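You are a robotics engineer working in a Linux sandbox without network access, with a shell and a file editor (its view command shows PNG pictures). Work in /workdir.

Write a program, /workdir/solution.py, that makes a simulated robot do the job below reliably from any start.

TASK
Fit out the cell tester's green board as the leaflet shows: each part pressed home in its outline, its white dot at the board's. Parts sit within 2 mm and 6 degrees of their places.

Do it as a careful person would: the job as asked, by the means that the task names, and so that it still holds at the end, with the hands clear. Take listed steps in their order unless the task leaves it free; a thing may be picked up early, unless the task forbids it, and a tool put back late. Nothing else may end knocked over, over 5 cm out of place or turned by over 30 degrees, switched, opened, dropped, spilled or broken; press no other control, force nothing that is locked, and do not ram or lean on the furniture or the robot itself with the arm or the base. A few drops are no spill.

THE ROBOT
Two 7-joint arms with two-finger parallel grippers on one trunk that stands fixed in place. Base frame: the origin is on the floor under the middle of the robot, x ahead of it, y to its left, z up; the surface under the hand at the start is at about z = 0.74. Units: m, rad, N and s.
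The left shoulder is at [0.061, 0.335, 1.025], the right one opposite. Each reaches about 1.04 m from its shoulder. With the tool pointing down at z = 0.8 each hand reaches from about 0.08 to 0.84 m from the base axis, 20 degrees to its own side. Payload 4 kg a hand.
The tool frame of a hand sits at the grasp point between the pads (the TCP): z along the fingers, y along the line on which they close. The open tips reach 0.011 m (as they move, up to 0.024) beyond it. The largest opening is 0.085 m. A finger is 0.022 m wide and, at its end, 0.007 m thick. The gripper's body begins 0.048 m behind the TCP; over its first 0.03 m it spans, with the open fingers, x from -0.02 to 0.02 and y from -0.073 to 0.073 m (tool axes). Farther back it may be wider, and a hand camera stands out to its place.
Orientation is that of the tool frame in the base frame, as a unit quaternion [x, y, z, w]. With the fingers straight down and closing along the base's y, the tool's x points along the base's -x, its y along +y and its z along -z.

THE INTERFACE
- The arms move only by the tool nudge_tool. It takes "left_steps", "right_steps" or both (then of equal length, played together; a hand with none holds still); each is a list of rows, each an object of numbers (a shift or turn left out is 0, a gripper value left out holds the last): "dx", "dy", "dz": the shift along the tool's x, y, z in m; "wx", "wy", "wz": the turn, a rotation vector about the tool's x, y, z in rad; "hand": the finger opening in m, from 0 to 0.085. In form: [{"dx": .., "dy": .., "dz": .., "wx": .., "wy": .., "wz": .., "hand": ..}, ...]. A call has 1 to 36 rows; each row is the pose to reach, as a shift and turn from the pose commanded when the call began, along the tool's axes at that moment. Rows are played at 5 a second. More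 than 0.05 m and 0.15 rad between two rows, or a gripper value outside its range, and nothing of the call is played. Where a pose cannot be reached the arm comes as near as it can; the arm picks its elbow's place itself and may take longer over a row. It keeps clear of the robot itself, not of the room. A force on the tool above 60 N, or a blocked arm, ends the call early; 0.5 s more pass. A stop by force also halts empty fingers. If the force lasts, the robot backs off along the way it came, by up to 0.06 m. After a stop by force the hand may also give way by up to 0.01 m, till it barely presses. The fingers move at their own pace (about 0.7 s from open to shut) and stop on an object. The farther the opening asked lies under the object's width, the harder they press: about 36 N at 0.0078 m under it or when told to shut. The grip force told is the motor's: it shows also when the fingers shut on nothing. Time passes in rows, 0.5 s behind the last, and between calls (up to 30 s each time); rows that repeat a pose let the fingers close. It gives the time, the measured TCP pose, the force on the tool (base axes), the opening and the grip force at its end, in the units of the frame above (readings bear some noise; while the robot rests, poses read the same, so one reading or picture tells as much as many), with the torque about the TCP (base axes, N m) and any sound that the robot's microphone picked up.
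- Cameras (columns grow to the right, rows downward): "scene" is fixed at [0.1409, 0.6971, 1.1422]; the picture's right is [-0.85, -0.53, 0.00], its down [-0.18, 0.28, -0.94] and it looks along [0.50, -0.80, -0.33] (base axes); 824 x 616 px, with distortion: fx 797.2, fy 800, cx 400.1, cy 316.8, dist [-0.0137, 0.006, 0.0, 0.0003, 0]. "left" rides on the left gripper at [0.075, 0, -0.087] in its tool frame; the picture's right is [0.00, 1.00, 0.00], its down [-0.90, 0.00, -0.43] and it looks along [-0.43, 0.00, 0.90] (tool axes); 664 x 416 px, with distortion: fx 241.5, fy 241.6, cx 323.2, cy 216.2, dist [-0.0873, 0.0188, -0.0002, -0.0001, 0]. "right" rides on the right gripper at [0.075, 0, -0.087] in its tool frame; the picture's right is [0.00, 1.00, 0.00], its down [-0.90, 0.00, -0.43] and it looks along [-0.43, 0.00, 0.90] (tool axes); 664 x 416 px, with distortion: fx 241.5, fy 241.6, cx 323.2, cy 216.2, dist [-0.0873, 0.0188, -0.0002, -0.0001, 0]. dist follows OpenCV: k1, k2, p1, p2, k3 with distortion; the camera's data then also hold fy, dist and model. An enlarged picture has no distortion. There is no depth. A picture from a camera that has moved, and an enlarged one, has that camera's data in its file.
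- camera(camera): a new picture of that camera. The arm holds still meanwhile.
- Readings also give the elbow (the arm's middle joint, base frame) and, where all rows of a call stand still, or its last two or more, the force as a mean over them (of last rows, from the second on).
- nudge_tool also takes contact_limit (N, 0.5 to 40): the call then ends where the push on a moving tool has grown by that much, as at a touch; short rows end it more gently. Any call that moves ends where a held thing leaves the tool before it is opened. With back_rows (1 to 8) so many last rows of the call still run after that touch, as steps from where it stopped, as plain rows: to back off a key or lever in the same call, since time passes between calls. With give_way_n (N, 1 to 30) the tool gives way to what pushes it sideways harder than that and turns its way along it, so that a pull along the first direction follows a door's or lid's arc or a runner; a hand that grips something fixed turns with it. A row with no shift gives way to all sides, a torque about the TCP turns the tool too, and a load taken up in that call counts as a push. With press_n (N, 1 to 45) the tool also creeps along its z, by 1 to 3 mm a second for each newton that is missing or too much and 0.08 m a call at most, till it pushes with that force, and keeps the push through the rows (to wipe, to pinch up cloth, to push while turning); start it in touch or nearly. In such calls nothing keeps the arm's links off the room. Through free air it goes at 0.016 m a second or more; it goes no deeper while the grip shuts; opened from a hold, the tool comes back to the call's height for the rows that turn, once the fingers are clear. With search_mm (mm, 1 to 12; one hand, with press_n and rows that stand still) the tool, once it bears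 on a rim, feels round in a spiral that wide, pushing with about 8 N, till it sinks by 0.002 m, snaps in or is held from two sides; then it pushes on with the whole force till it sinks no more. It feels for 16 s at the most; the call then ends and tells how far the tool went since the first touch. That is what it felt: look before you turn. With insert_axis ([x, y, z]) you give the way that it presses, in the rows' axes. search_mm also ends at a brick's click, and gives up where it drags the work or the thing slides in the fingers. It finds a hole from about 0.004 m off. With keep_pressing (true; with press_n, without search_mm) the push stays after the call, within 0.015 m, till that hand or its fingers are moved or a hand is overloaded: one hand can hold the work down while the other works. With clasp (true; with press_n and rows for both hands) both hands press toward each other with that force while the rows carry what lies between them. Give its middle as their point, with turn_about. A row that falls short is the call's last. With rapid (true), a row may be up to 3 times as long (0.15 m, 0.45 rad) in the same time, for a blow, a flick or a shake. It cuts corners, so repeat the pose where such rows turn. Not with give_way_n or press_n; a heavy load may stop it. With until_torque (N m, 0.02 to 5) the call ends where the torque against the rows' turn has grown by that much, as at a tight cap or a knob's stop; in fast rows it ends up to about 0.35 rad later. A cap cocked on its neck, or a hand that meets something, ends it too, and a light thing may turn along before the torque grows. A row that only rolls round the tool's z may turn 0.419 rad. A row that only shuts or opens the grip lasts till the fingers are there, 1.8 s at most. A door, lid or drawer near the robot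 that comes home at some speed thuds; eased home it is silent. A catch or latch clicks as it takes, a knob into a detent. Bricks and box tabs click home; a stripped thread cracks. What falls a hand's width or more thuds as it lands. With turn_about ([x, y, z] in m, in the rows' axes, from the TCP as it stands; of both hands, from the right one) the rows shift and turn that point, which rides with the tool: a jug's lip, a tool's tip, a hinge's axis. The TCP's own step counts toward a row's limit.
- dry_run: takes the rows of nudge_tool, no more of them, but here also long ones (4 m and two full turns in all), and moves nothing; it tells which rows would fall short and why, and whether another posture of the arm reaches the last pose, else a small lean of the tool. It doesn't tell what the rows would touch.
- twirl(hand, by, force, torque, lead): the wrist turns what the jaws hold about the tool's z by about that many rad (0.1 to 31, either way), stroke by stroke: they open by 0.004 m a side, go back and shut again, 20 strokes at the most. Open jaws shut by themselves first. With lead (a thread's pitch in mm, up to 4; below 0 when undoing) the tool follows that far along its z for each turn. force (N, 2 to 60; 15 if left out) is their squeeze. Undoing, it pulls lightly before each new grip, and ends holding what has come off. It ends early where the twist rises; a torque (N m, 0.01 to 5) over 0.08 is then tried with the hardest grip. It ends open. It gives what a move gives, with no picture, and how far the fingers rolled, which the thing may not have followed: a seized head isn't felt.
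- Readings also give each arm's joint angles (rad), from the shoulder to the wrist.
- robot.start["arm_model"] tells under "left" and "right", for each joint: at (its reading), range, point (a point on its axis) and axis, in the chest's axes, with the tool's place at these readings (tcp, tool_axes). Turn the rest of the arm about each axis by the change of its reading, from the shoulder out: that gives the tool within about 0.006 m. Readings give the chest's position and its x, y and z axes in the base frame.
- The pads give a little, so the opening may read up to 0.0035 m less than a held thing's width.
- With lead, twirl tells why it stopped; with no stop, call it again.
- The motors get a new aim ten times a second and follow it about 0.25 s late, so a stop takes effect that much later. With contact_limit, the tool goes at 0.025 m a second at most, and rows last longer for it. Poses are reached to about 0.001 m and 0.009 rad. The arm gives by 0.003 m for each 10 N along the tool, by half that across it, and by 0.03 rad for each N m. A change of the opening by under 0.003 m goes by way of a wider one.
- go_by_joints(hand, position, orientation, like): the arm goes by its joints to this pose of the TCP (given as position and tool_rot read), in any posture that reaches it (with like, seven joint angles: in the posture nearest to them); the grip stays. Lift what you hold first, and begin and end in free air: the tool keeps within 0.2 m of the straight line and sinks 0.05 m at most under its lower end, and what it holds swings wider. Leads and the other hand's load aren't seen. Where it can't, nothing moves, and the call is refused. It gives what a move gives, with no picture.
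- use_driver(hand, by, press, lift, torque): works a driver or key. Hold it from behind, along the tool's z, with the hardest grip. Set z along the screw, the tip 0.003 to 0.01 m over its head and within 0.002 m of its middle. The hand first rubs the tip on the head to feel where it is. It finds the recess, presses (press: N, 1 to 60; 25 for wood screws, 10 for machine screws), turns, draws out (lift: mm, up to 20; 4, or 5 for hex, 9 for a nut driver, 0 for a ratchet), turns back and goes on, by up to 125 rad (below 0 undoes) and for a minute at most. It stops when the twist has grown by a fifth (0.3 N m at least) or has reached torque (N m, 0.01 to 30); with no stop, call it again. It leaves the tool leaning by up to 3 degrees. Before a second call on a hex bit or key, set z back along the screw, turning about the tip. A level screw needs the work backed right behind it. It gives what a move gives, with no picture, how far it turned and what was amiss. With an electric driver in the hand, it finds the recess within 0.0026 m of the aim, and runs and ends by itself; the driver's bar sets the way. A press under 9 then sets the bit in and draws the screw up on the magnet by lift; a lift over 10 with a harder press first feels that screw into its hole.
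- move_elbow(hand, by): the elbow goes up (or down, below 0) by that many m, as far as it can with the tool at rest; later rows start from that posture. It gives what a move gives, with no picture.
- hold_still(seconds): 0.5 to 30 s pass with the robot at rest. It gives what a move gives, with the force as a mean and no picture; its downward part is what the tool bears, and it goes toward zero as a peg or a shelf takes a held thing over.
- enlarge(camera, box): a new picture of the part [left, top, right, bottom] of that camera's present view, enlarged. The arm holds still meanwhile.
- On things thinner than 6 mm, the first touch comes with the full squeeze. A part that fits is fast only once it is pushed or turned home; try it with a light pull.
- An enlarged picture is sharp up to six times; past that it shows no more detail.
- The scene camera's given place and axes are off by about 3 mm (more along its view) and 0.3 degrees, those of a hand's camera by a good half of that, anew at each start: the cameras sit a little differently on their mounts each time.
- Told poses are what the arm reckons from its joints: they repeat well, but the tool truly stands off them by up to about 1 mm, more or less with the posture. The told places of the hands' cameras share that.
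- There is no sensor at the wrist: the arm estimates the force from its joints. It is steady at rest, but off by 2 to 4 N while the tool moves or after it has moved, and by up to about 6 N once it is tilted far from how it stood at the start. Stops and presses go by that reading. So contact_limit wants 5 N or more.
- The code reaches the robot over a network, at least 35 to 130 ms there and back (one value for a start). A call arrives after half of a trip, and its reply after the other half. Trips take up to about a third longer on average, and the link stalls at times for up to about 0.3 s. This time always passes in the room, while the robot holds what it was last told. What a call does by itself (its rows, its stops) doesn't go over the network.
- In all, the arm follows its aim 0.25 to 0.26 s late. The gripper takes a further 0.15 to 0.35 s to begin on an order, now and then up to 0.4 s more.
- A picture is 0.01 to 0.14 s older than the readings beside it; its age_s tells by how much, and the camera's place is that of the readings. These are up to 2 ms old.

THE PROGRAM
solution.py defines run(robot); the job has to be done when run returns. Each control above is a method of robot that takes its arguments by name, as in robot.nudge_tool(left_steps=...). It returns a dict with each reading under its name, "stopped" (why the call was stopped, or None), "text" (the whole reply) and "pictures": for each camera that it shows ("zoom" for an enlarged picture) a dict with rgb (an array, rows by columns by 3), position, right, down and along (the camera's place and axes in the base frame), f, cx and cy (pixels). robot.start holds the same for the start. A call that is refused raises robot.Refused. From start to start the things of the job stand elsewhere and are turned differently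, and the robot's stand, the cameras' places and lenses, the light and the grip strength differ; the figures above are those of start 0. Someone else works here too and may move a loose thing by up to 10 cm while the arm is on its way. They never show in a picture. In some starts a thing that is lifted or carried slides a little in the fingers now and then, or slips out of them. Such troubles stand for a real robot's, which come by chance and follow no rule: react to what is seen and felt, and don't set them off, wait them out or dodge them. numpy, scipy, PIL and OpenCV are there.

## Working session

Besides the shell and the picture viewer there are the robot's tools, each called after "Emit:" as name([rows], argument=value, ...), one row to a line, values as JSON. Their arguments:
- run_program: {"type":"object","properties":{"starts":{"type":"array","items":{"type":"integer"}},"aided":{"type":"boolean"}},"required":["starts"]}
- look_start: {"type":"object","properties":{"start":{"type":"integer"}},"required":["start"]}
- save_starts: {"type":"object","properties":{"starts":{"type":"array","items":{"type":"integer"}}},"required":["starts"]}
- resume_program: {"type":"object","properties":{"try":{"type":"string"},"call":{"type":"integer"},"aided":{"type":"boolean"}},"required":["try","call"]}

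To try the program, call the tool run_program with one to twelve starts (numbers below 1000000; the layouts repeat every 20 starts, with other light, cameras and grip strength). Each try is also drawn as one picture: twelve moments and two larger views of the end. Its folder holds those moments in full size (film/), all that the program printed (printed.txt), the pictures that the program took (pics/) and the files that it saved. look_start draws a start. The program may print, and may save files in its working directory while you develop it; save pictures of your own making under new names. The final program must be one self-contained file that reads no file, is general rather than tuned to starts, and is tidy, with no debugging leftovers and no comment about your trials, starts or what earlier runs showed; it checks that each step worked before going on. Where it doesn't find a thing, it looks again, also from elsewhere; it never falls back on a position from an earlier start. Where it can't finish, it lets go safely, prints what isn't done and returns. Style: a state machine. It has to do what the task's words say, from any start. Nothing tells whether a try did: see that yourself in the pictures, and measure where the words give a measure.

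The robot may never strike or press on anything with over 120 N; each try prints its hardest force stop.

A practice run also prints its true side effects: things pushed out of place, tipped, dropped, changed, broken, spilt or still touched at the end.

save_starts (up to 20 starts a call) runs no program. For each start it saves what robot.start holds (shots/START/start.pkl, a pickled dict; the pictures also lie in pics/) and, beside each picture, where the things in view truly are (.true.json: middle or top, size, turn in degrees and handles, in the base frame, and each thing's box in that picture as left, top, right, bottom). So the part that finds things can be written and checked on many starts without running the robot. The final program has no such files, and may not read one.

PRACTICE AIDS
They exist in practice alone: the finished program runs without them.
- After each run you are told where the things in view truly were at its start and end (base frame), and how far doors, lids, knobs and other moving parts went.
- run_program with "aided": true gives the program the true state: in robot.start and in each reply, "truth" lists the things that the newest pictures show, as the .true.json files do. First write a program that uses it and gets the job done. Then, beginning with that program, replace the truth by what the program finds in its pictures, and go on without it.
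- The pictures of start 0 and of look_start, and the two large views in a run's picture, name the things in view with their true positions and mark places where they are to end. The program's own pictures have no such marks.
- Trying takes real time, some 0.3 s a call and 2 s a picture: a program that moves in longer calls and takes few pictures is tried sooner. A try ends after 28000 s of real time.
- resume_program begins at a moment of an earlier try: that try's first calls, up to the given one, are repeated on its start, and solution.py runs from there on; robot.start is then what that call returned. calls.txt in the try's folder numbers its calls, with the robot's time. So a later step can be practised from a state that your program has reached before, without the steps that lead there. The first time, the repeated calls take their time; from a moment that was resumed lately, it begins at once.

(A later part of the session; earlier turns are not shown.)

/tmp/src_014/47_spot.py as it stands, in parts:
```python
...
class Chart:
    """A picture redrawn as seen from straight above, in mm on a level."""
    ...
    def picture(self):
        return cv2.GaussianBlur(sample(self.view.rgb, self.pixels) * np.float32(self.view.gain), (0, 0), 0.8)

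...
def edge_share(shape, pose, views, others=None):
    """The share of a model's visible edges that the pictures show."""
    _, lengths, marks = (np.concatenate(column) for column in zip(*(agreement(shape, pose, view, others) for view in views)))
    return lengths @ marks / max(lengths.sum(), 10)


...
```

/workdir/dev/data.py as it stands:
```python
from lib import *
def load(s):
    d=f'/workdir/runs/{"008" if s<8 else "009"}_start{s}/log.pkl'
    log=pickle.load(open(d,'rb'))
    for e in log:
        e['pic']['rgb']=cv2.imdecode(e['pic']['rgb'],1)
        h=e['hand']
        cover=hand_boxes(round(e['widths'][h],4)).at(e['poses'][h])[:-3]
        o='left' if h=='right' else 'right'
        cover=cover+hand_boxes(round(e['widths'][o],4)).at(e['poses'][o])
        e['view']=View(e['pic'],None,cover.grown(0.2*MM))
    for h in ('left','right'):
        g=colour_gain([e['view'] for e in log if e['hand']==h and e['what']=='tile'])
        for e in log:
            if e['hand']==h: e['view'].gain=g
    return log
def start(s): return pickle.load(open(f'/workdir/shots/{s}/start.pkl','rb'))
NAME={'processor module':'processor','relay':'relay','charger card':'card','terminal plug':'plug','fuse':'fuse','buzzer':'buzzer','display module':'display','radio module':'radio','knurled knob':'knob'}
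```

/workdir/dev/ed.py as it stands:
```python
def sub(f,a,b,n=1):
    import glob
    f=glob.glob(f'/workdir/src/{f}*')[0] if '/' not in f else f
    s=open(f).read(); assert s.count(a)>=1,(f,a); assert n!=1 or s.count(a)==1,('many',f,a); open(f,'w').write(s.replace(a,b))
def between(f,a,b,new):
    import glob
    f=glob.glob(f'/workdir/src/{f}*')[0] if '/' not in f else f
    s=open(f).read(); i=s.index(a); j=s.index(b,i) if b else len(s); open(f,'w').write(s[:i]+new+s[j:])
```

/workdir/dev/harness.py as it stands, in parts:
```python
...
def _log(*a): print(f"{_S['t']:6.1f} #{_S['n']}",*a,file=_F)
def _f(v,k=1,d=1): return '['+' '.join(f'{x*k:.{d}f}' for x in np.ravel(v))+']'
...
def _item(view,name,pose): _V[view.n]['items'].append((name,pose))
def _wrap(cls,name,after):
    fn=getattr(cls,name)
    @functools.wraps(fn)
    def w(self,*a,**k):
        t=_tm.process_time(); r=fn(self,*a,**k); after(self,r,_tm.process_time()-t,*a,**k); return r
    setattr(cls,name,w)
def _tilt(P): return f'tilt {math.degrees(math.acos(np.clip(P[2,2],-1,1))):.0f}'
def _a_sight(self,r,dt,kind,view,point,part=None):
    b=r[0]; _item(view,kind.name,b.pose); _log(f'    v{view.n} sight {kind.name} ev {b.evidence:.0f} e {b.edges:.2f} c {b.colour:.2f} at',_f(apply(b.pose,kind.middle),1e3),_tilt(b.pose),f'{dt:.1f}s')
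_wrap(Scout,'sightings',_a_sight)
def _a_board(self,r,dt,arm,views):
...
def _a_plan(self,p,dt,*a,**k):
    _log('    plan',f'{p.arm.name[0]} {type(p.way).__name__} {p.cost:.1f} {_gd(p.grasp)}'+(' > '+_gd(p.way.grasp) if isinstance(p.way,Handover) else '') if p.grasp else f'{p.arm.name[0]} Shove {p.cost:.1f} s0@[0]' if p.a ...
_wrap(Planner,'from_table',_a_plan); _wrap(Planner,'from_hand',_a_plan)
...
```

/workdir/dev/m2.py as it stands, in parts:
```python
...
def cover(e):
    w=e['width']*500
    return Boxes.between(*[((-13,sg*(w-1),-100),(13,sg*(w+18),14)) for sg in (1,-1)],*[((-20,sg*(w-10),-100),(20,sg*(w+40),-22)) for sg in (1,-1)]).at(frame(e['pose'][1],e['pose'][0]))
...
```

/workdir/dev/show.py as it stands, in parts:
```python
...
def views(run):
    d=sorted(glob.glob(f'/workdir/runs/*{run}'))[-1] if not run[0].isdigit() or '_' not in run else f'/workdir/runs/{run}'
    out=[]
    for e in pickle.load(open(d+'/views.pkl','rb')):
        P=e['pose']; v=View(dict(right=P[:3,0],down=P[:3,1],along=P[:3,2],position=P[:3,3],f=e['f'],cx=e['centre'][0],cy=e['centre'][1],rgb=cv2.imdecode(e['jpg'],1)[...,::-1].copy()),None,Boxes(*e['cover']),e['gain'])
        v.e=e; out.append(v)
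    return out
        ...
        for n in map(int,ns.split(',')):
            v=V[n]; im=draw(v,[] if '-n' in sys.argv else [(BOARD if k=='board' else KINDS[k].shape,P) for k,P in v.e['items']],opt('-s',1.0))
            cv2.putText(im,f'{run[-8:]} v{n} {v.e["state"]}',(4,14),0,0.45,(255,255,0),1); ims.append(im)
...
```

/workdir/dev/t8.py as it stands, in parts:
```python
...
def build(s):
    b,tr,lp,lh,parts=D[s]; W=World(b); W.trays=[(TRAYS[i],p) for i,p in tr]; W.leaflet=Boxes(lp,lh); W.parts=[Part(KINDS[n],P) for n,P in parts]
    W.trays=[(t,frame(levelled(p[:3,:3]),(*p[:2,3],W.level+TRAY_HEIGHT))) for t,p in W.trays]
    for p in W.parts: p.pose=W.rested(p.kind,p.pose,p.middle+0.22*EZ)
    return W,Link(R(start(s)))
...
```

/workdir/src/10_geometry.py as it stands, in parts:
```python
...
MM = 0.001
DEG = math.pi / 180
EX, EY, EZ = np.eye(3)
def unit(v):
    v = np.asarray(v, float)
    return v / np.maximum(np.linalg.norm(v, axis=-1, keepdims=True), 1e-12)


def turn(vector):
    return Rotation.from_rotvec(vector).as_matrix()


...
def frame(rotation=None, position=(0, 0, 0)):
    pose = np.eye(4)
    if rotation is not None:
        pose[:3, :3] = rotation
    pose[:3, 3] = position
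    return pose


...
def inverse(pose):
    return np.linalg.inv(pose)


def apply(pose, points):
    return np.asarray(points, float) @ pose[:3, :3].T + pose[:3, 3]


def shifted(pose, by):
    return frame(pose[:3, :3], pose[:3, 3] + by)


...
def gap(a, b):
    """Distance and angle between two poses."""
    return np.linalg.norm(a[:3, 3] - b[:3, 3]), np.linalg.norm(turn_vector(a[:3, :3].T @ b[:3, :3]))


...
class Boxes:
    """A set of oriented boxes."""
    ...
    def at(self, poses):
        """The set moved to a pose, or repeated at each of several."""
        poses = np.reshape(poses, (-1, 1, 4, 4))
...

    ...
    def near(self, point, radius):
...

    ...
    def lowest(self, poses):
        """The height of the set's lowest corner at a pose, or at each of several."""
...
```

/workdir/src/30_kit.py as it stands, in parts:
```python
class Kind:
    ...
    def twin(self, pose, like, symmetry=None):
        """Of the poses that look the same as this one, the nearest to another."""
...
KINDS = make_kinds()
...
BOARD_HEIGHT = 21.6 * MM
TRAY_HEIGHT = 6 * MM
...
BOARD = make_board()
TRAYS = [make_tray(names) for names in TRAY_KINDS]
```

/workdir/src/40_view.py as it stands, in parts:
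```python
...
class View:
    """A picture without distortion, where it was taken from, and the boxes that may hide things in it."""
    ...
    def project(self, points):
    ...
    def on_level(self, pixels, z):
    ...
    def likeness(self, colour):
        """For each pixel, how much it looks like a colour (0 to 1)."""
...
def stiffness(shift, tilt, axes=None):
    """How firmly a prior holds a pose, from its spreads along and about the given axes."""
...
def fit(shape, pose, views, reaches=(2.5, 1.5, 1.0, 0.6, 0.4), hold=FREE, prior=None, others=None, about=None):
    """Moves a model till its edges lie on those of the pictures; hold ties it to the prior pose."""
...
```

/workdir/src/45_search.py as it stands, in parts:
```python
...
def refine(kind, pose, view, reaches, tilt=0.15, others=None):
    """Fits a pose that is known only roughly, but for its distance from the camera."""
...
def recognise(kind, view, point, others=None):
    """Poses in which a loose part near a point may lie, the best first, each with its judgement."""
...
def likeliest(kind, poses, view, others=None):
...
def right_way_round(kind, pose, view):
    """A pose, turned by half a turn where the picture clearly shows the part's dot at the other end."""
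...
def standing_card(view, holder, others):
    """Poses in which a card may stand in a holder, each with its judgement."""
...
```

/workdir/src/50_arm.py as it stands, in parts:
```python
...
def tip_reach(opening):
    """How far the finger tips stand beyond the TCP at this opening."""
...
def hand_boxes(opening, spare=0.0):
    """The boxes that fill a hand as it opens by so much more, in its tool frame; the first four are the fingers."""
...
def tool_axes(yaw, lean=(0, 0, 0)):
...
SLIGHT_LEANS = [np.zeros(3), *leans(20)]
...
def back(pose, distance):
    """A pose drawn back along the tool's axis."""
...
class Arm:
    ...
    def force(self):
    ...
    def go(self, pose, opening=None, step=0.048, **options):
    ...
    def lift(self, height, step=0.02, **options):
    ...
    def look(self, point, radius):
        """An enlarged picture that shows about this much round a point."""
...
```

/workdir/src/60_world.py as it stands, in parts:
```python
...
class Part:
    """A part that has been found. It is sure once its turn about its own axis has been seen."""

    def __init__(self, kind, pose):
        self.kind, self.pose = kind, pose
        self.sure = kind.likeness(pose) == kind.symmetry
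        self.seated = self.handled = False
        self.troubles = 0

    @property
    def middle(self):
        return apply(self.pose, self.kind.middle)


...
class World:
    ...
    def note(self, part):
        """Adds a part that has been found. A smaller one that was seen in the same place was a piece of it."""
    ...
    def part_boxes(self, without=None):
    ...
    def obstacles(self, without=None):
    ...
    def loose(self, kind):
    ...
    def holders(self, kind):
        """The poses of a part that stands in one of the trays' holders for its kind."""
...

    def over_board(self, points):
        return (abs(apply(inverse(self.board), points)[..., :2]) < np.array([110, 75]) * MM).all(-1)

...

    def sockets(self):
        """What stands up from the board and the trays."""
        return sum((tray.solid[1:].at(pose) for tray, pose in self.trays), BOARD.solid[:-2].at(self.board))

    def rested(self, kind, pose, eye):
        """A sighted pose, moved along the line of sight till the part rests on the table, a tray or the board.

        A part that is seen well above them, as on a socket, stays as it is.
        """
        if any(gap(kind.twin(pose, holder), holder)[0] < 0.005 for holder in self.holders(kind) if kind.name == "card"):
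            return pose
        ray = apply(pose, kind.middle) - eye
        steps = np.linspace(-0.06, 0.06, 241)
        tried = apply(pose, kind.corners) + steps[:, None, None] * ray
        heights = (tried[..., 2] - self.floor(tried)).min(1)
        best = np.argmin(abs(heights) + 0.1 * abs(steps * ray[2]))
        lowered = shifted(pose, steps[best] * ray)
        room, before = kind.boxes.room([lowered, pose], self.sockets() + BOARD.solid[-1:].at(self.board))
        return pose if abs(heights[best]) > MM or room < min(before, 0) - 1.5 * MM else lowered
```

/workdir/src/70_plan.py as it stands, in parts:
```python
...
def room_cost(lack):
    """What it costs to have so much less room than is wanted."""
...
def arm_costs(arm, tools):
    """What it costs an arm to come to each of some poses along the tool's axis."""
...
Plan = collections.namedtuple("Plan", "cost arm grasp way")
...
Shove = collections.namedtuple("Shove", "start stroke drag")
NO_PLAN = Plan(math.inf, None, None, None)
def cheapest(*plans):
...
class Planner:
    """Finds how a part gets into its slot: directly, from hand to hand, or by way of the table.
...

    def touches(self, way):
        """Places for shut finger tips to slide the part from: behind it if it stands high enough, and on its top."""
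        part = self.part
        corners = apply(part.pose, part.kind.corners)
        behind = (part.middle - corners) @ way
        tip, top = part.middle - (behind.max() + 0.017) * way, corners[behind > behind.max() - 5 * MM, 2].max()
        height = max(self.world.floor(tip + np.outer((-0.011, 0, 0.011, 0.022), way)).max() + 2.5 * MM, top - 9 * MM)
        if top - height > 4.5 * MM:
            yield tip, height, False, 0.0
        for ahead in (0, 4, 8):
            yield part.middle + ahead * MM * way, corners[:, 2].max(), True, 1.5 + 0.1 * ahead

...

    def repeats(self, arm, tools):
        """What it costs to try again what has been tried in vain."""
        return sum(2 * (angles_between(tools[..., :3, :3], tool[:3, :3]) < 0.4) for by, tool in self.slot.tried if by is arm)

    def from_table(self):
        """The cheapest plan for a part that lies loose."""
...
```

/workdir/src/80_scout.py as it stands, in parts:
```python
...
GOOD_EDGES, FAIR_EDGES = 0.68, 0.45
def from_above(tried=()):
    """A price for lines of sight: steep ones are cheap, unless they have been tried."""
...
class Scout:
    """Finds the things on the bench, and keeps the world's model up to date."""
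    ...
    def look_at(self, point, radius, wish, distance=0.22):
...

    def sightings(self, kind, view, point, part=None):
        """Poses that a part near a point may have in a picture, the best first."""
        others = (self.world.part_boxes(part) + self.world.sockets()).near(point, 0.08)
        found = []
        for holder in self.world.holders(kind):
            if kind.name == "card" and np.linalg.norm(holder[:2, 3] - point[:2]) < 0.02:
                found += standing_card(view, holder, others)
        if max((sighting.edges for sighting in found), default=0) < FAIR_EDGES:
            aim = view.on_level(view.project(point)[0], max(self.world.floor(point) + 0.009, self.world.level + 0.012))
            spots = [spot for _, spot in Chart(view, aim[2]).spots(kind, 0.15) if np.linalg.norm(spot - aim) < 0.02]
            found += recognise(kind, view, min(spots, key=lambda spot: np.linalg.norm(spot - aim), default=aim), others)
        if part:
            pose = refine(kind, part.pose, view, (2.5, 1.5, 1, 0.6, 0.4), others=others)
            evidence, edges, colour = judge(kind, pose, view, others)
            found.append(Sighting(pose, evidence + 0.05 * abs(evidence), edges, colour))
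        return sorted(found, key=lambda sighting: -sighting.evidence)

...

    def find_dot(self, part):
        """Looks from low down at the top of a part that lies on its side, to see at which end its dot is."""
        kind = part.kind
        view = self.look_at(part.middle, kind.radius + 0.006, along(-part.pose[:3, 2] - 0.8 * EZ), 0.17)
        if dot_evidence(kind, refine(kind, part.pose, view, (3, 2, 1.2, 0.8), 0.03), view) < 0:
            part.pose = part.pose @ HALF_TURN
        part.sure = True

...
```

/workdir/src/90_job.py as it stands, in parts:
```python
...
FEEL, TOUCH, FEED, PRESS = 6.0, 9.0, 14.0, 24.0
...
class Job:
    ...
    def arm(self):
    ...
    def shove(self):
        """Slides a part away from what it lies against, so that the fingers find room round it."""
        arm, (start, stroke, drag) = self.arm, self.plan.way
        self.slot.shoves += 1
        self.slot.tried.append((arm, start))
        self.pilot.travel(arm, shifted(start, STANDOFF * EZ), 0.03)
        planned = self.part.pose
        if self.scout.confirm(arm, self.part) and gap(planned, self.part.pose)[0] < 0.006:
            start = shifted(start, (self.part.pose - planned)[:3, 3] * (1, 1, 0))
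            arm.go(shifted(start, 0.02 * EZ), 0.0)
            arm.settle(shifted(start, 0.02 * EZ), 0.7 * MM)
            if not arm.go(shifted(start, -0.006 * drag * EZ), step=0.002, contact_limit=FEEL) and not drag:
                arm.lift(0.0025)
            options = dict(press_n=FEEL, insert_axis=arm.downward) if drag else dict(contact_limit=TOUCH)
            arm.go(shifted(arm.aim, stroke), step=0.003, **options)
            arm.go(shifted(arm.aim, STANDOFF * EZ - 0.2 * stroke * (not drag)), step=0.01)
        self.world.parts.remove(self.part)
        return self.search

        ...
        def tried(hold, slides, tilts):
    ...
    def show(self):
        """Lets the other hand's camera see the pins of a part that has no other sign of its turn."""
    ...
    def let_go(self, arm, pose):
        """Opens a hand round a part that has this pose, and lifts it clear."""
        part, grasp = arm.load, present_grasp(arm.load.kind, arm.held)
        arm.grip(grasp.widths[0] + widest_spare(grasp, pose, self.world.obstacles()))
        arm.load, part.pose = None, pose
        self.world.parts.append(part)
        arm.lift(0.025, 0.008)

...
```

View /workdir/v/s.png

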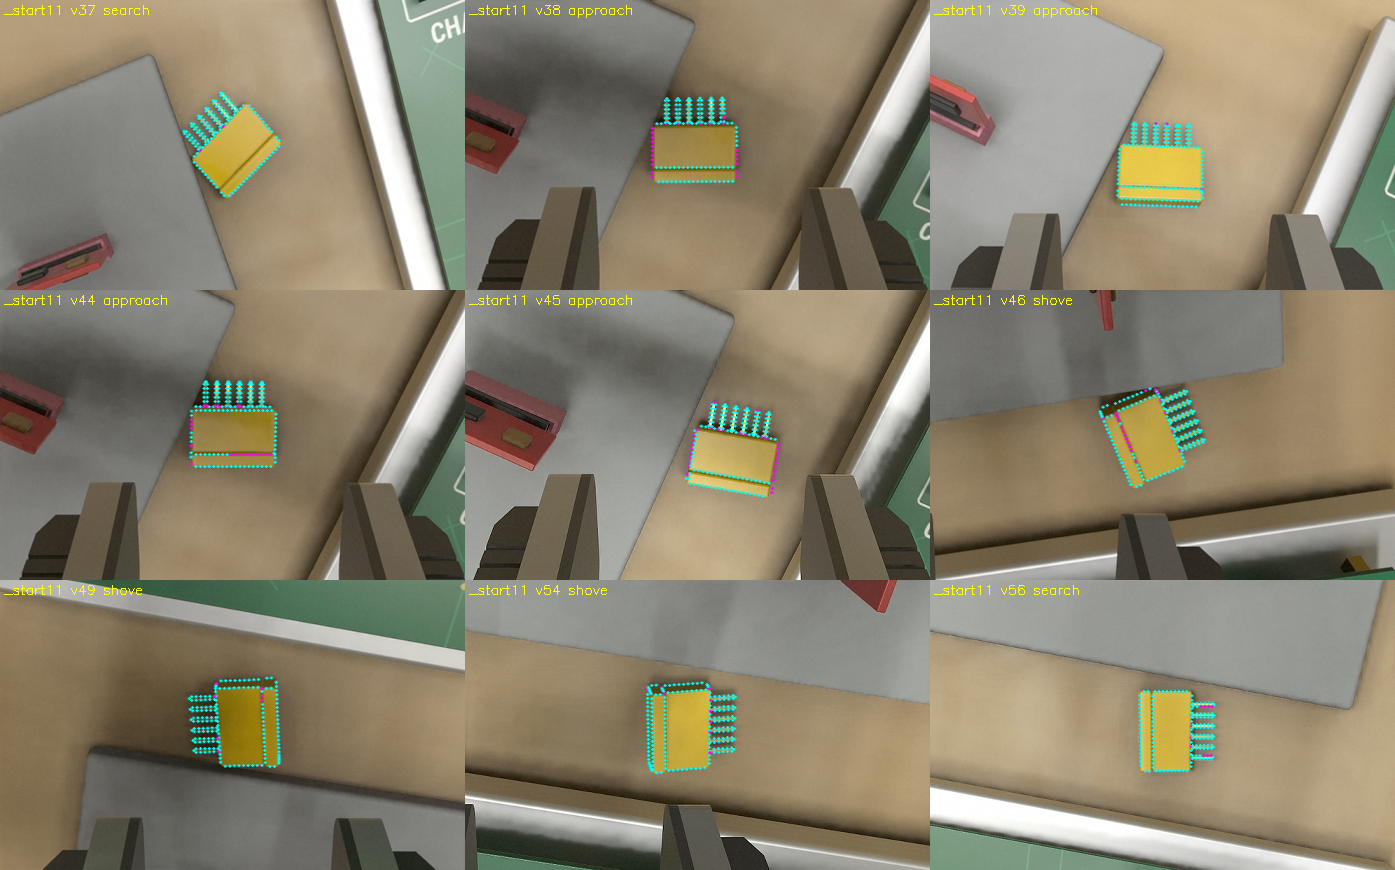

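```bash
cd /workdir; cat > /tmp/e.py <<'E'
import sys; sys.path.insert(0,'/workdir/dev')
from ed import *
sub('60','''    """A part that has been found. It is sure once its turn about its own axis has been seen."""

    def __init__(self, kind, pose):
        self.kind, self.pose = kind, pose
''','''    """A part that has been found. It is sure once its turn about its own axis has been seen.

    clarity is the share of its edges that the clearest picture of its present pose has shown.
    """

    def __init__(self, kind, pose, clarity=0.0):
        self.kind, self.pose, self.clarity = kind, pose, clarity
''')
between('60','    def over_board(','    def sockets(','''    def over_board(self, points, margin=0.0):
        return (abs(apply(inverse(self.board), points)[..., :2]) < np.array([110, 75]) * MM - margin).all(-1)

    def floor(self, points, margin=0.0):
        """The height of the table, tray or board under each of some points; their rims count only inside a margin."""
        heights = self.level + BOARD_HEIGHT * self.over_board(points, margin)
        for _, tray in self.trays:
            heights = heights + TRAY_HEIGHT * (abs(apply(inverse(tray), points)[..., :2]) < np.array([110, 95]) * MM - margin).all(-1)
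        return heights

''')
sub('60','self.floor(tried)','self.floor(tried, 0.004)')
between('70','    def touches(','    def repeats(','''    def slides(self, things):
        """Ways along which the part can slide to where it has more room, each with its price, the cheapest first."""
        part, found, lengths = self.part, [], np.arange(0, 0.085, 0.004)
        for bearing in np.arange(0, 360, 10) * DEG:
            strokes = np.outer(lengths, turn(bearing * EZ) @ EY)
            room = part.kind.boxes.room([shifted(part.pose, stroke) for stroke in strokes], things, 0.016)
            free = (np.minimum.accumulate(room) > min(room[0], MM) - 0.5 * MM) & self.world.on_bench(part.middle + strokes)
            prices = np.where(free & (lengths > 0.015) & (room > 2 * MM), 25 * lengths - 400 * room, np.inf)
            found.append((prices.min(), bearing, strokes[prices.argmin()]))
        return [entry for entry in sorted(found, key=lambda entry: entry[0])[:12] if np.isfinite(entry[0])]

    def touches(self, stroke):
        """How shut finger tips may slide the part: from behind if it stands high enough, or by a drag on its top."""
        part, way = self.part, unit(stroke)
        corners = apply(part.pose, part.kind.corners)
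        behind = (part.middle - corners) @ way
        tip, top = part.middle - (behind.max() + 0.017) * way, corners[behind > behind.max() - 5 * MM, 2].max()
        height = max(self.world.floor(tip + np.outer((-0.011, 0, 0.011, 0.022), way)).max() + 3 * MM, top - 9 * MM)
        if top - height > 6 * MM:
            yield 0.0, tip, height, stroke + 0.008 * way, False
        for ahead, aside in itertools.product((0, 4, 8), (0, -4, 4)):
            offset = (ahead * way + aside * np.cross(way, EZ)) * MM
            yield 1 + 200 * np.linalg.norm(offset), part.middle + offset, corners[:, 2].max(), stroke, True

    def shove(self):
        """The cheapest plan in which shut fingers slide the part away from what it lies against."""
        part, hand, best = self.part, hand_boxes(0.0), NO_PLAN
        things = self.obstacles[1:].near(part.middle, 0.3)
        things = things[things.corners()[..., 2].max(1) > part.kind.boxes.lowest(part.pose) + 1.5 * MM]
        for price, bearing, slide in self.slides(things):
            for (extra, tip, height, stroke, drag), quarter, lean in itertools.product(self.touches(slide), range(4), SLIGHT_LEANS):
                cost = 16 + price + extra + 3 * self.slot.shoves + 6 * np.linalg.norm(lean) + quarter % 2 * (0.3 if drag else math.inf)
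                if cost >= best.cost:
                    continue
                start = back(frame(tool_axes(bearing + quarter * math.pi / 2, lean), tip), tip_reach(0.0))
                start = shifted(start, (height - hand.lowest(start)) * EZ)
                cost, k = min((cost + arm_costs(arm, start) + self.repeats(arm, start), k) for k, arm in enumerate(self.link.arms))
                if cost < best.cost:
                    way = [shifted(start, share * stroke - 0.004 * drag * EZ) for share in np.linspace(0, 1, 6)]
                    cost += room_cost(2 * MM - hand.room(way, things).min())
                    best = cheapest(best, Plan(cost, self.link.arms[k], None, Shove(start, stroke, drag)))
        return best

''')
sub('60','''    def over_board(''','''    def on_bench(self, points):
        """Tells which points lie on the part of the table that the hands work on."""
        x, y = np.moveaxis(points - self.board[:3, 3], -1, 0)[:2]
        return (x > -0.21) & (x < 0.2) & (abs(y) < 0.48)

    def over_board(''')
sub('90','STANDOFF * EZ - 0.2 * stroke * (not drag))','STANDOFF * EZ - 0.005 * unit(stroke) * (not drag))')
sub('90','''            if not arm.go(shifted(start, -0.006 * drag * EZ), step=0.002, contact_limit=FEEL) and not drag:
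                arm.lift(0.0025)
''','''            free = arm.go(shifted(start, -0.006 * drag * EZ), step=0.002, contact_limit=FEEL)
            if not drag and (not free or arm.force[2] > 2.5):
                arm.lift(0.003)
''')
sub('90','''        arm.load, part.pose = None, pose
''','''        arm.load, part.pose, part.clarity = None, pose, 0.0
''')
between('80','    def sightings(','    def find_dot(','''    def refit_trays(self, view, point):
        """Notes where the trays stand whose rims a close picture shows near a point."""
        world = self.world
        others, hold = world.part_boxes() + BOARD.solid.at(world.board), stiffness((0.003, 0.003, 1e-6), (1e-5, 1e-5, 0.005))
        for k, (tray, prior) in enumerate(world.trays):
            if abs((abs(apply(inverse(prior), point)[:2]) - tray.solid.halves[0, :2]).max()) < 0.03:
                fits = [fit(tray, prior @ frame(None, np.array([*step, 0]) * MM), [view], (3, 2, 1.4, 1, 0.6), hold, prior, others, point)
                        for step in itertools.product((0, -6, 6), repeat=2)]
                share, j = max((edge_share(tray, pose, [view], others) - 10 * gap(pose, prior)[0], j) for j, pose in enumerate(fits))
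                if share > FAIR_EDGES:
                    world.trays[k] = tray, fits[j]

    def surroundings(self, point, part=None):
        return (self.world.part_boxes(part) + self.world.sockets()).near(point, 0.08)

    def sighting(self, kind, view, point, part=None):
        """The likeliest pose of a part near a point in a picture."""
        self.refit_trays(view, point)
        others, found = self.surroundings(point, part), []
        for holder in self.world.holders(kind):
            if kind.name == "card" and np.linalg.norm(holder[:2, 3] - point[:2]) < 0.02:
                found += standing_card(view, holder, others)
        if max((sighting.edges for sighting in found), default=0) < FAIR_EDGES:
            aim = view.on_level(view.project(point)[0], max(self.world.floor(point) + 0.009, self.world.level + 0.012))
            spots = [spot for _, spot in Chart(view, aim[2]).spots(kind, 0.15) if np.linalg.norm(spot - aim) < 0.02]
            found += recognise(kind, view, min(spots, key=lambda spot: np.linalg.norm(spot - aim), default=aim), others)
        return max(found, key=lambda sighting: sighting.evidence)

    def examine(self, kind, point, tried):
        """Looks closely at a place, along a line of sight not yet tried, and notes a part that lies there.

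        Tells whether the place is worth another look.
        """
        view = self.look_at(point, kind.radius + 0.022, from_above(tried))
        tried.append(unit(point - view.eye))
        best = self.sighting(kind, view, point)
        if best.evidence > 0 and best.edges > GOOD_EDGES - 0.05 * len(tried):
            self.world.note(Part(kind, self.world.rested(kind, best.pose, view.eye), best.edges))
            return False
        return len(tried) < 3 and best.edges > 0.25 and best.colour > 0.4

    def confirm(self, arm, part):
        """Looks at a part from where the arm is and notes its pose; tells whether it is still there."""
        kind, others = part.kind, self.surroundings(part.middle, part)
        view = arm.look(part.middle, kind.radius + 0.018)
        best = self.sighting(kind, view, part.middle, part)
        again = likeliest(kind, [refine(kind, part.pose, view, (2.5, 1.5, 1, 0.6, 0.4), others=others)], view, others)
        if again.evidence > 0.95 * best.evidence or part.clarity > best.edges and again.edges > best.edges - 0.08:
            best, part.clarity = again, max(part.clarity, again.edges)
        else:
            part.clarity = best.edges
        if best.edges < FAIR_EDGES or best.evidence <= 0:
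            return False
        pose = self.world.rested(kind, best.pose, view.eye)
        alike = kind.twin(pose, part.pose, kind.likeness(pose))
        shift, angle = gap(alike, part.pose)
        part.sure = kind.likeness(pose) == kind.symmetry or part.sure and shift < 0.005 and angle < 0.2
        part.pose = right_way_round(kind, alike, view)
        return True

''')
H='/workdir/dev/harness.py'
sub(H,"    b=r[0]; _item(view,kind.name,b.pose);","    b=r; _item(view,kind.name,b.pose);")
sub(H,"_wrap(Scout,'sightings',_a_sight)","""_wrap(Scout,'sighting',_a_sight)
_wrap(Scout,'confirm',lambda s,r,dt,arm,part:_log('    now',r,_f(part.middle,1e3),_tilt(part.pose),f'{part.clarity:.2f}'))
_rt=Scout.refit_trays
def _r(self,view,point):
    old=[p for _,p in self.world.trays]; _rt(self,view,point)
    for o,(t,p) in zip(old,self.world.trays):
        _item(view,TRAYS.index(t),p)
        if o is not p: _log(f'    v{view.n} tray',_f(apply(p@inverse(o),point)-point,1e3),f'{gap(o,p)[1]/DEG:.1f}','>',_f(p[:2,3],1e3))
Scout.refit_trays=_r""")
sub(H,"f'{p.arm.name[0]} Shove {p.cost:.1f} s0@[0]'","f'{p.arm.name[0]} Shove {p.cost:.1f} {\"drag\" if p.way.drag else \"push\"}@'+_f(p.way.stroke,1e3,0)")
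sub('/workdir/dev/show.py',"BOARD if k=='board' else KINDS[k].shape","BOARD if k=='board' else TRAYS[k] if k in(0,1) else KINDS[k].shape")
E
python3 /tmp/e.py; cat > /tmp/b.py <<'E'
import sys,os; sys.path.insert(0,'/workdir/dev'); os.chdir('/workdir')
from t8 import *
import show
for s,name in((17,'fuse'),(11,'fuse'),(14,'plug')):
    W,L=build(s)
    for part in W.loose(KINDS[name]):
        slot=[x for x in W.slots if x.kind is part.kind][0]; t=time.time(); p=Planner(W,L,part,slot,EX).shove()
        print(s,name,round(p.cost,1),p.way and (p.way.stroke*1e3,p.way.drag),f'{time.time()-t:.1f}s')
W,L=build(11); S=Scout(L,W,None); V=show.views('016_start11'); part=W.loose(KINDS['fuse'])[0]; slot=W.slots[13]
print([p[:2,3]*1e3 for _,p in W.trays])
for n in (35,37,38,44,45,46,49,54,56):
    v=V[n]; vv=View(dict(right=v.pose[:3,0],down=v.pose[:3,1],along=v.pose[:3,2],position=v.eye,f=v.f,cx=v.centre[0],cy=v.centre[1],rgb=v.rgb),None,Boxes(v.cover.poses,v.cover.halves),v.gain)
    part.pose=v.e['items'][0][1]; t=time.time(); S.refit_trays(vv,part.middle); dt=time.time()-t
    part.pose=W.rested(part.kind,part.pose,v.eye); t=time.time()
    p=Planner(W,L,part,slot,EX).from_table()
    print(n,[p[:2,3]*1e3 for _,p in W.trays][0],f'{dt:.1f}s',part.middle*1e3,type(p.way).__name__,round(p.cost,1),(p.way.stroke*1e3,p.way.drag) if isinstance(p.way,Shove) else '',f'{time.time()-t:.1f}s')
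E
python3 /tmp/b.py
```

```text
17 fuse 11.2 (array([22.55, -8.21,  0.  ]), True) 0.3s
11 fuse 12.0 (array([55.15, -9.72,  0.  ]), True) 0.1s
14 plug 11.2 (array([22.55, -8.21,  0.  ]), True) 0.4s
14 plug 11.6 (array([ 0., 16.,  0.]), True) 0.1s
[array([562.42, 201.37]), array([ 580.9 , -329.33])]
35 [559.74 199.99] 0.4s [632.78  88.81 747.77] Shove 11.9 (array([51.21, -9.03,  0.  ]), True) 0.4s
37 [560.   200.86] 0.3s [630.23  80.   742.67] Shove 12.3 (array([56., -0.,  0.]), True) 0.4s
38 [559.57 200.26] 0.3s [630.55  80.22 744.29] Shove 12.3 (array([56., -0.,  0.]), True) 0.4s
44 [559.71 200.03] 0.3s [630.47  80.02 743.14] Shove 12.3 (array([56., -0.,  0.]), True) 0.4s
45 [559.71 200.03] 0.3s [631.19  71.25 744.58] Shove 12.0 (array([55.15,  9.72,  0.  ]), True) 0.5s
46 [559.7  193.02] 0.2s [630.56  70.98 742.65] Shove 12.7 (array([72., -0.,  0.]), True) 0.4s
49 [565.36 192.17] 0.3s [630.64  71.73 742.64] Shove 12.7 (array([72., -0.,  0.]), True) 0.4s
54 [565.49 192.39] 0.3s [607.48  67.89 742.92] Shove 15.2 (array([-15.76,  -2.78,   0.  ]), True) 0.4s
56 [565.2  192.23] 0.3s [620.08  70.23 742.83] Shove 12.9 (array([84., -0.,  0.]), True) 0.4s
```

```bash
cd /workdir && ls dev src runs | head -100 && wc -l src/* && cat dev/build.sh && cat dev/harness.py && cat dev/sum.py
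```

```text
dev:
acc.py
base.py
build.sh
data.py
e1.py
e2.py
e3.py
e4.py
e5.py
e6.py
ed.py
harness.py
lib.py
m1.py
m2.py
m3.py
m4.py
m5.py
m6.py
mont.py
show.py
sum.py
t1.py
t2.py
t3.py
t4.py
t5.py
t6.py
t7.py
t8.py
track.py
u.py

runs:
002_start1
003_start1
004_start1
005_start9
006_start5
006_start9
007_start9
008_start0
008_start1
008_start2
008_start3
008_start4
008_start5
008_start6
008_start7
009_start10
009_start11
009_start12
009_start13
009_start14
009_start15
009_start16
009_start17
009_start18
009_start19
009_start8
009_start9
010_start0
010_start9
011_start4
011_start9
012_start0
012_start1
012_start9
013_start0
013_start1
013_start9
014_start0
014_start1
014_start11
014_start14
014_start17
014_start5
015_start1
015_start11
015_start17
015_start5
016_start1
016_start11
016_start17

src:
00_head.py
10_geometry.py
20_shape.py
30_kit.py
40_view.py
45_search.py
47_spot.py
50_arm.py
60_world.py
70_plan.py
75_pilot.py
80_scout.py
90_job.py
    12 src/00_head.py
   150 src/10_geometry.py
   147 src/20_shape.py
   150 src/30_kit.py
   181 src/40_view.py
   218 src/45_search.py
   147 src/47_spot.py
   287 src/50_arm.py
   127 src/60_world.py
   328 src/70_plan.py
   135 src/75_pilot.py
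   219 src/80_scout.py
   405 src/90_job.py
  2506 total
#!/bin/bash
# build.sh [final | python statements appended after the harness]
cd /workdir
if [ "$1" = final ]; then cat src/*.py > solution.py; else { cat src/*.py dev/harness.py; echo "$1"; } > solution.py; fi
python3 -c "import ast;ast.parse(open('/workdir/solution.py').read())" && wc -l solution.py


# ================= dev harness =================
import pickle as _pk, time as _tm, traceback as _tb
_F=open('log.txt','w',buffering=1); _V=[]; _S={'job':None,'t':0,'n':0,'state':''}
def _log(*a): print(f"{_S['t']:6.1f} #{_S['n']}",*a,file=_F)
def _f(v,k=1,d=1): return '['+' '.join(f'{x*k:.{d}f}' for x in np.ravel(v))+']'
def _rel(P): return _f(P[:3,3],1e3)+_f(turn_vector(P[:3,:3]),1/DEG)
_call=Link.call
def _lcall(self,c,**k):
    if _S['t']>_LIMIT: raise KeyboardInterrupt('time')
    r=_call(self,c,**k); _S['t']=r.get('t',_S['t']); _S['n']+=1
    if r.get('truth'): _S['truth']=r['truth']
    if c not in('enlarge','hold_still'):
        ex=[l for l in r['text'].split('\n') if l and not l.startswith(('left_','right_','chest','t:','left joints','right joints'))]
        opt={a:b for a,b in k.items() if not a.endswith('_steps') and a!='insert_axis'}
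        a=[x for x in self.arms if x.name+'_steps' in k or k.get('hand')==x.name][0]
        if opt or ex or r.get('stopped') or _S['state'] in('enter','push'):
            _log('   ',c[:5],a.name[0],opt,'pos',_f(a.pose[:3,3],1e3),'F',_f(a.force),'w',f'{a.width*1e3:.1f}',('TOUCH' if 'as much as was asked' in r['stopped'] else r['stopped']) if r.get('stopped') else '',' | '.join(l for l in ex if not l.startswith('stopped'))[:300])
        if a.reading('elbow')[2]<1.0: _log('    low elbow',a.name,a.reading('elbow'))
    return r
Link.call=_lcall
_would=Arm.would_reach
def _w(self,poses):
    r=_would(self,poses); _S['n']+=1
    if not r:
        st=math.ceil(len(poses)/34); _S['n']+=1
        try: _log('    ',len(poses),self.link.robot.dry_run(**{f"{self.name}_steps": self.rows(poses[::-1][::st][::-1])})['text'][:400].replace('\n',' | '))
        except Exception as e: _log('    refused',e)
    if not r: _log('    dry-run short',self.name,_f(poses[-1][:3,3],1e3),_f(self.posture(poses[-1]),1,2),self.reading('joint angles'))
    return r
Arm.would_reach=_w
_look=Arm.look
def _lk(self,point,radius):
    v=_look(self,point,radius); v.n=len(_V)
    _V.append(dict(pose=v.pose,f=v.f,centre=v.centre,jpg=cv2.imencode('.jpg',v.rgb[...,::-1],[1,97,cv2.IMWRITE_JPEG_SAMPLING_FACTOR,cv2.IMWRITE_JPEG_SAMPLING_FACTOR_444])[1],cover=(v.cover.poses,v.cover.halves),gain=v.gain,arm=self.name,tool=self.pose,width=self.width,state=_S['state'],t=_S['t'],call=_S['n'],point=point,items=[],truth=_S.get('truth')))
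    _S['view']=v
    return v
Arm.look=_lk
def _item(view,name,pose): _V[view.n]['items'].append((name,pose))
def _wrap(cls,name,after):
    fn=getattr(cls,name)
    @functools.wraps(fn)
    def w(self,*a,**k):
        t=_tm.process_time(); r=fn(self,*a,**k); after(self,r,_tm.process_time()-t,*a,**k); return r
    setattr(cls,name,w)
def _tilt(P): return f'tilt {math.degrees(math.acos(np.clip(P[2,2],-1,1))):.0f}'
def _a_sight(self,r,dt,kind,view,point,part=None):
    b=r; _item(view,kind.name,b.pose); _log(f'    v{view.n} sight {kind.name} ev {b.evidence:.0f} e {b.edges:.2f} c {b.colour:.2f} at',_f(apply(b.pose,kind.middle),1e3),_tilt(b.pose),f'{dt:.1f}s')
_wrap(Scout,'sighting',_a_sight)
_wrap(Scout,'confirm',lambda s,r,dt,arm,part:_log('    now',r,_f(part.middle,1e3),_tilt(part.pose),f'{part.clarity:.2f}'))
_rt=Scout.refit_trays
def _r(self,view,point):
    old=[p for _,p in self.world.trays]; _rt(self,view,point)
    for o,(t,p) in zip(old,self.world.trays):
        _item(view,TRAYS.index(t),p)
        if o is not p: _log(f'    v{view.n} tray',_f(apply(p@inverse(o),point)-point,1e3),f'{gap(o,p)[1]/DEG:.1f}','>',_f(p[:2,3],1e3))
Scout.refit_trays=_r
def _a_board(self,r,dt,arm,views):
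    for v in views: _item(v,'board',r)
    _log(f'    v{views[-1].n} board',_rel(inverse(self.world.board)@r),f'{edge_share(BOARD,r,views,self.world.part_boxes()+arm.body.at(arm.pose)[len(arm.shape):]):.2f}')
_wrap(Scout,'board_seen',_a_board)
def _a_turn(self,r,dt,part): _item(_S['view'],part.kind.name,part.pose); _log(f'    v{_S["view"].n} turn',_f(part.pose[:3,0],1,2))
_wrap(Scout,'find_dot',_a_turn)
_pb=pin_bearing
def pin_bearing(kind,pose,view):
    r=_pb(kind,pose,view); _item(view,kind.name,pose if r is None else r); _V[view.n]['prior']=pose
    _log(f'    v{view.n} pins','NONE' if r is None else _rel(inverse(pose)@r)+' e %.2f'%judge(kind,r,view)[1]); return r
_wrap(Scout,'survey',lambda s,r,dt,*a:_log('    board',_rel(s.world.board),'trays',len(s.world.trays),'cal',[a.calibrated for a in s.link.arms],f'{dt:.0f}s'))
_mh=Job.measure_hold
def _m(self,arm):
    old=arm.held
    try: v,sl=_mh(self,arm)
    except Trouble: _item(_S['view'],self.part.kind.name,arm.pose@old); _log(f'    v{_S["view"].n} hold failed'); raise
    P=arm.pose@arm.held; _item(v,self.part.kind.name,P); m=self.part.kind.middle
    _log(f'    v{v.n} hold d',_f(apply(arm.held,m)-apply(old,m),1e3),_f(turn_vector(arm.held[:3,:3]@old[:3,:3].T),1/DEG),'e %.2f c %.2f'%judge(self.part.kind,P,v)[1:],'SLID' if sl else '','free' if arm.taken is arm.held else ''); return v,sl
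Job.measure_hold=_m
def _gd(g):
    T=g.poses[0]; ax='x' if abs(T[0,1])>0.9 else 'y' if abs(T[1,1])>0.9 else 'r'
    return f'{ax}{np.degrees(np.arccos(np.clip(-T[2,2],-1,1))):.0f}@'+_f(apply(T,(0,0,tip_reach(g.widths[0]))),1e3,0)
def _a_plan(self,p,dt,*a,**k):
    _log('    plan',f'{p.arm.name[0]} {type(p.way).__name__} {p.cost:.1f} {_gd(p.grasp)}'+(' > '+_gd(p.way.grasp) if isinstance(p.way,Handover) else '') if p.grasp else f'{p.arm.name[0]} Shove {p.cost:.1f} {"drag" if p.way.drag else "push"}@'+_f(p.way.stroke,1e3,0) if p.arm else 'none',f'{dt:.1f}s')
_wrap(Planner,'from_table',_a_plan); _wrap(Planner,'from_hand',_a_plan)
def _state(name):
    fn=getattr(Job,name)
    @functools.wraps(fn)
    def w(self):
        _S['state']=name; _S['job']=self
        if name!='choose': _log(name.upper(),self.slot.kind.name+str(self.world.slots.index(self.slot)) if self.slot else '')
        try: r=fn(self)
        except Exception as e: _log('!!!',type(e).__name__,e); raise
        if name=='survey' and _ONLY:
            for k,s in enumerate(self.world.slots): s.steps=0 if k in _ONLY else MOST_STEPS+1
        if name=='choose' and self.slot and self.world.slots.index(self.slot)>=_STOP: return self.finish
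        return r
    setattr(Job,name,w)
for _n in ('survey','choose','approach','pick','inspect','hand_over','set_down','align','press','verify','recover','put_aside','finish','push','check','search','shove','enter','show'):
    if hasattr(Job,_n): _state(_n)
_lg=Job.let_go
def _l(self,arm,pose):
    _log('    release at',_rel(inverse(pose)@arm.pose@arm.held),'F',_f(arm.force)); _lg(self,arm,pose)
Job.let_go=_l
_STOP=99; _ONLY=None; _LIMIT=2300
_run=run
def run(robot):
    try: _run(robot)
    except (Exception,KeyboardInterrupt): _log(_tb.format_exc()); print('CRASH',_tb.format_exc()[-300:])
    _pk.dump(_V,open('views.pkl','wb'))
    import resource; _log('rss',resource.getrusage(0).ru_maxrss//1000,'cpu',round(_tm.process_time()))
    j=_S['job']; print('done',sum(s.done for s in j.world.slots),'t',_S['t'])

_st=Arm.settle
def _s(self,pose,tolerance=0.4*MM,**o):
    n=_S['n']; e0=(self.pose[:3,3]-pose[:3,3]); r=_st(self,pose,tolerance,**o)
    if tolerance<0.001: _log('    settle',_f(e0,1e3),'->',_f(self.pose[:3,3]-pose[:3,3],1e3),f'{gap(self.pose,pose)[1]/DEG:.1f}deg',_S['n']-n,'calls')
    return r
Arm.settle=_s

def _a_slot(self,r,dt,slot,view,board):
    seat=board@inverse(self.world.board)@slot.part.pose; P=shifted(seat,(r or 0)*EZ); _item(view,slot.kind.name,P)
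    _log(f'    v{view.n} seen',slot.kind.name,'NONE' if r is None else f'{r*1e3:.1f}')
_wrap(Scout,'in_slot',_a_slot)
_bd=Job.bear_down
def _b(self,arm,way,force):
    prof=[]; lift=arm.lift; z=lambda P:(P@arm.held-self.seat)[2,3]*1e3 if arm.load else (apply(P,tip_reach(0)*EZ)-apply(self.seat,self.slot.kind.flat))[2]*1e3
    x0=arm.pose[:2,3].copy()
    def l(*a,**k):
        n=self.link.snaps; r=lift(*a,**k); prof.append(f'{z(arm.pose):.1f}/{arm.force[2]:.0f}'+'*'*(self.link.snaps-n)); return r
    prof.append(f'{z(arm.pose):.1f}/{arm.force[2]:.0f}'); arm.lift=l
    try: r=_bd(self,arm,way,force)
    finally: del arm.lift
    if len(prof)>1: _log('    profile',' '.join(prof),'xy',_f(arm.pose[:2,3]-x0,1e3),'F',_f(arm.force,1,0)); return r
Job.bear_down=_b
"""sum.py run [slot filter] : one line a slot"""
import sys,re,glob
def short(path,only=None,limit=420):
    cur=None; rows={}; t0={}
    for l in open(path):
        m=re.match(r'\s*([\d.]+) #(\d+) (.*)',l)
        if not m: continue
        t,x=float(m[1]),m[3].strip()
        s=re.match(r'([A-Z_]{4,}) ?(\w*)$',x)
        if s:
            cur=s[2] or s[1]; t0.setdefault(cur,[t,t]); o={'APPROACH':'A','PICK':'P','INSPECT':'I','ALIGN':'AL','PRESS':'PR','ENTER':'E','VERIFY':'V','HAND_OVER':'H','SET_DOWN':'SD','RECOVER':'REC','PUT_ASIDE':'ASIDE'}.get(s[1],s[1])
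        elif x.startswith('plan'): o=re.sub(r'plan (\w) (\w)\w+ (\S+) (\w+)@\[(.*?)\]( > (\w+)@\[(.*?)\])?.*',lambda m:f'{m[1]}{m[2]}{m[3]}:{m[4]}'+(f'>{m[7]}' if m[6] else ''),x)
        elif 'hold d' in x:
            d=re.search(r'\[(.*?)\] \[(.*?)\] e (\S+)',x); a=max(abs(float(v)) for v in d[1].split()); b=max(abs(float(v)) for v in d[2].split())
            o=f'h{d[3][1:]}'+(f'({a:.1f},{b:.0f})' if a>1.2 or b>2.5 else '')+('f' if 'free' in x else '')
        elif 'sight' in x: o='s'+re.search(r' e (\S+)',x)[1][1:]
        elif 'search_mm' in x: o='SPIRAL'+(' snap' if 'snap' in x else '')
        elif ' seen ' in x and x[0]=='v': o=x.split()[-1]
        elif x.startswith('profile'): o='snap' if '*' in x else 'NOSNAP'
        elif x.startswith('!!!'): o='!'+x[12:50]
        elif 'heard' in x: o=re.search(r'heard: (.*)',x)[1][:20]
        elif 'dry-run' in x: o='dry'
        elif 'low elbow' in x: o='elbow'
        elif x.startswith('nudge') and 'stopped' in x or 'left the' in x: o='STOP'
        else: continue
        if cur: rows.setdefault(cur,[]).append(o); t0[cur][1]=t
    for k,v in rows.items():
        if not only or re.search(only,k): print(f'{k} {t0[k][0]:.0f}+{t0[k][1]-t0[k][0]:.0f}:',' '.join(v)[:limit])
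if __name__=='__main__':
    for d in sorted(glob.glob(f'/workdir/runs/{sys.argv[1]}*')): print(d.split('/')[-1]); short(d+'/log.txt',sys.argv[2] if len(sys.argv)>2 else None,int(sys.argv[3]) if len(sys.argv)>3 else 420)
```

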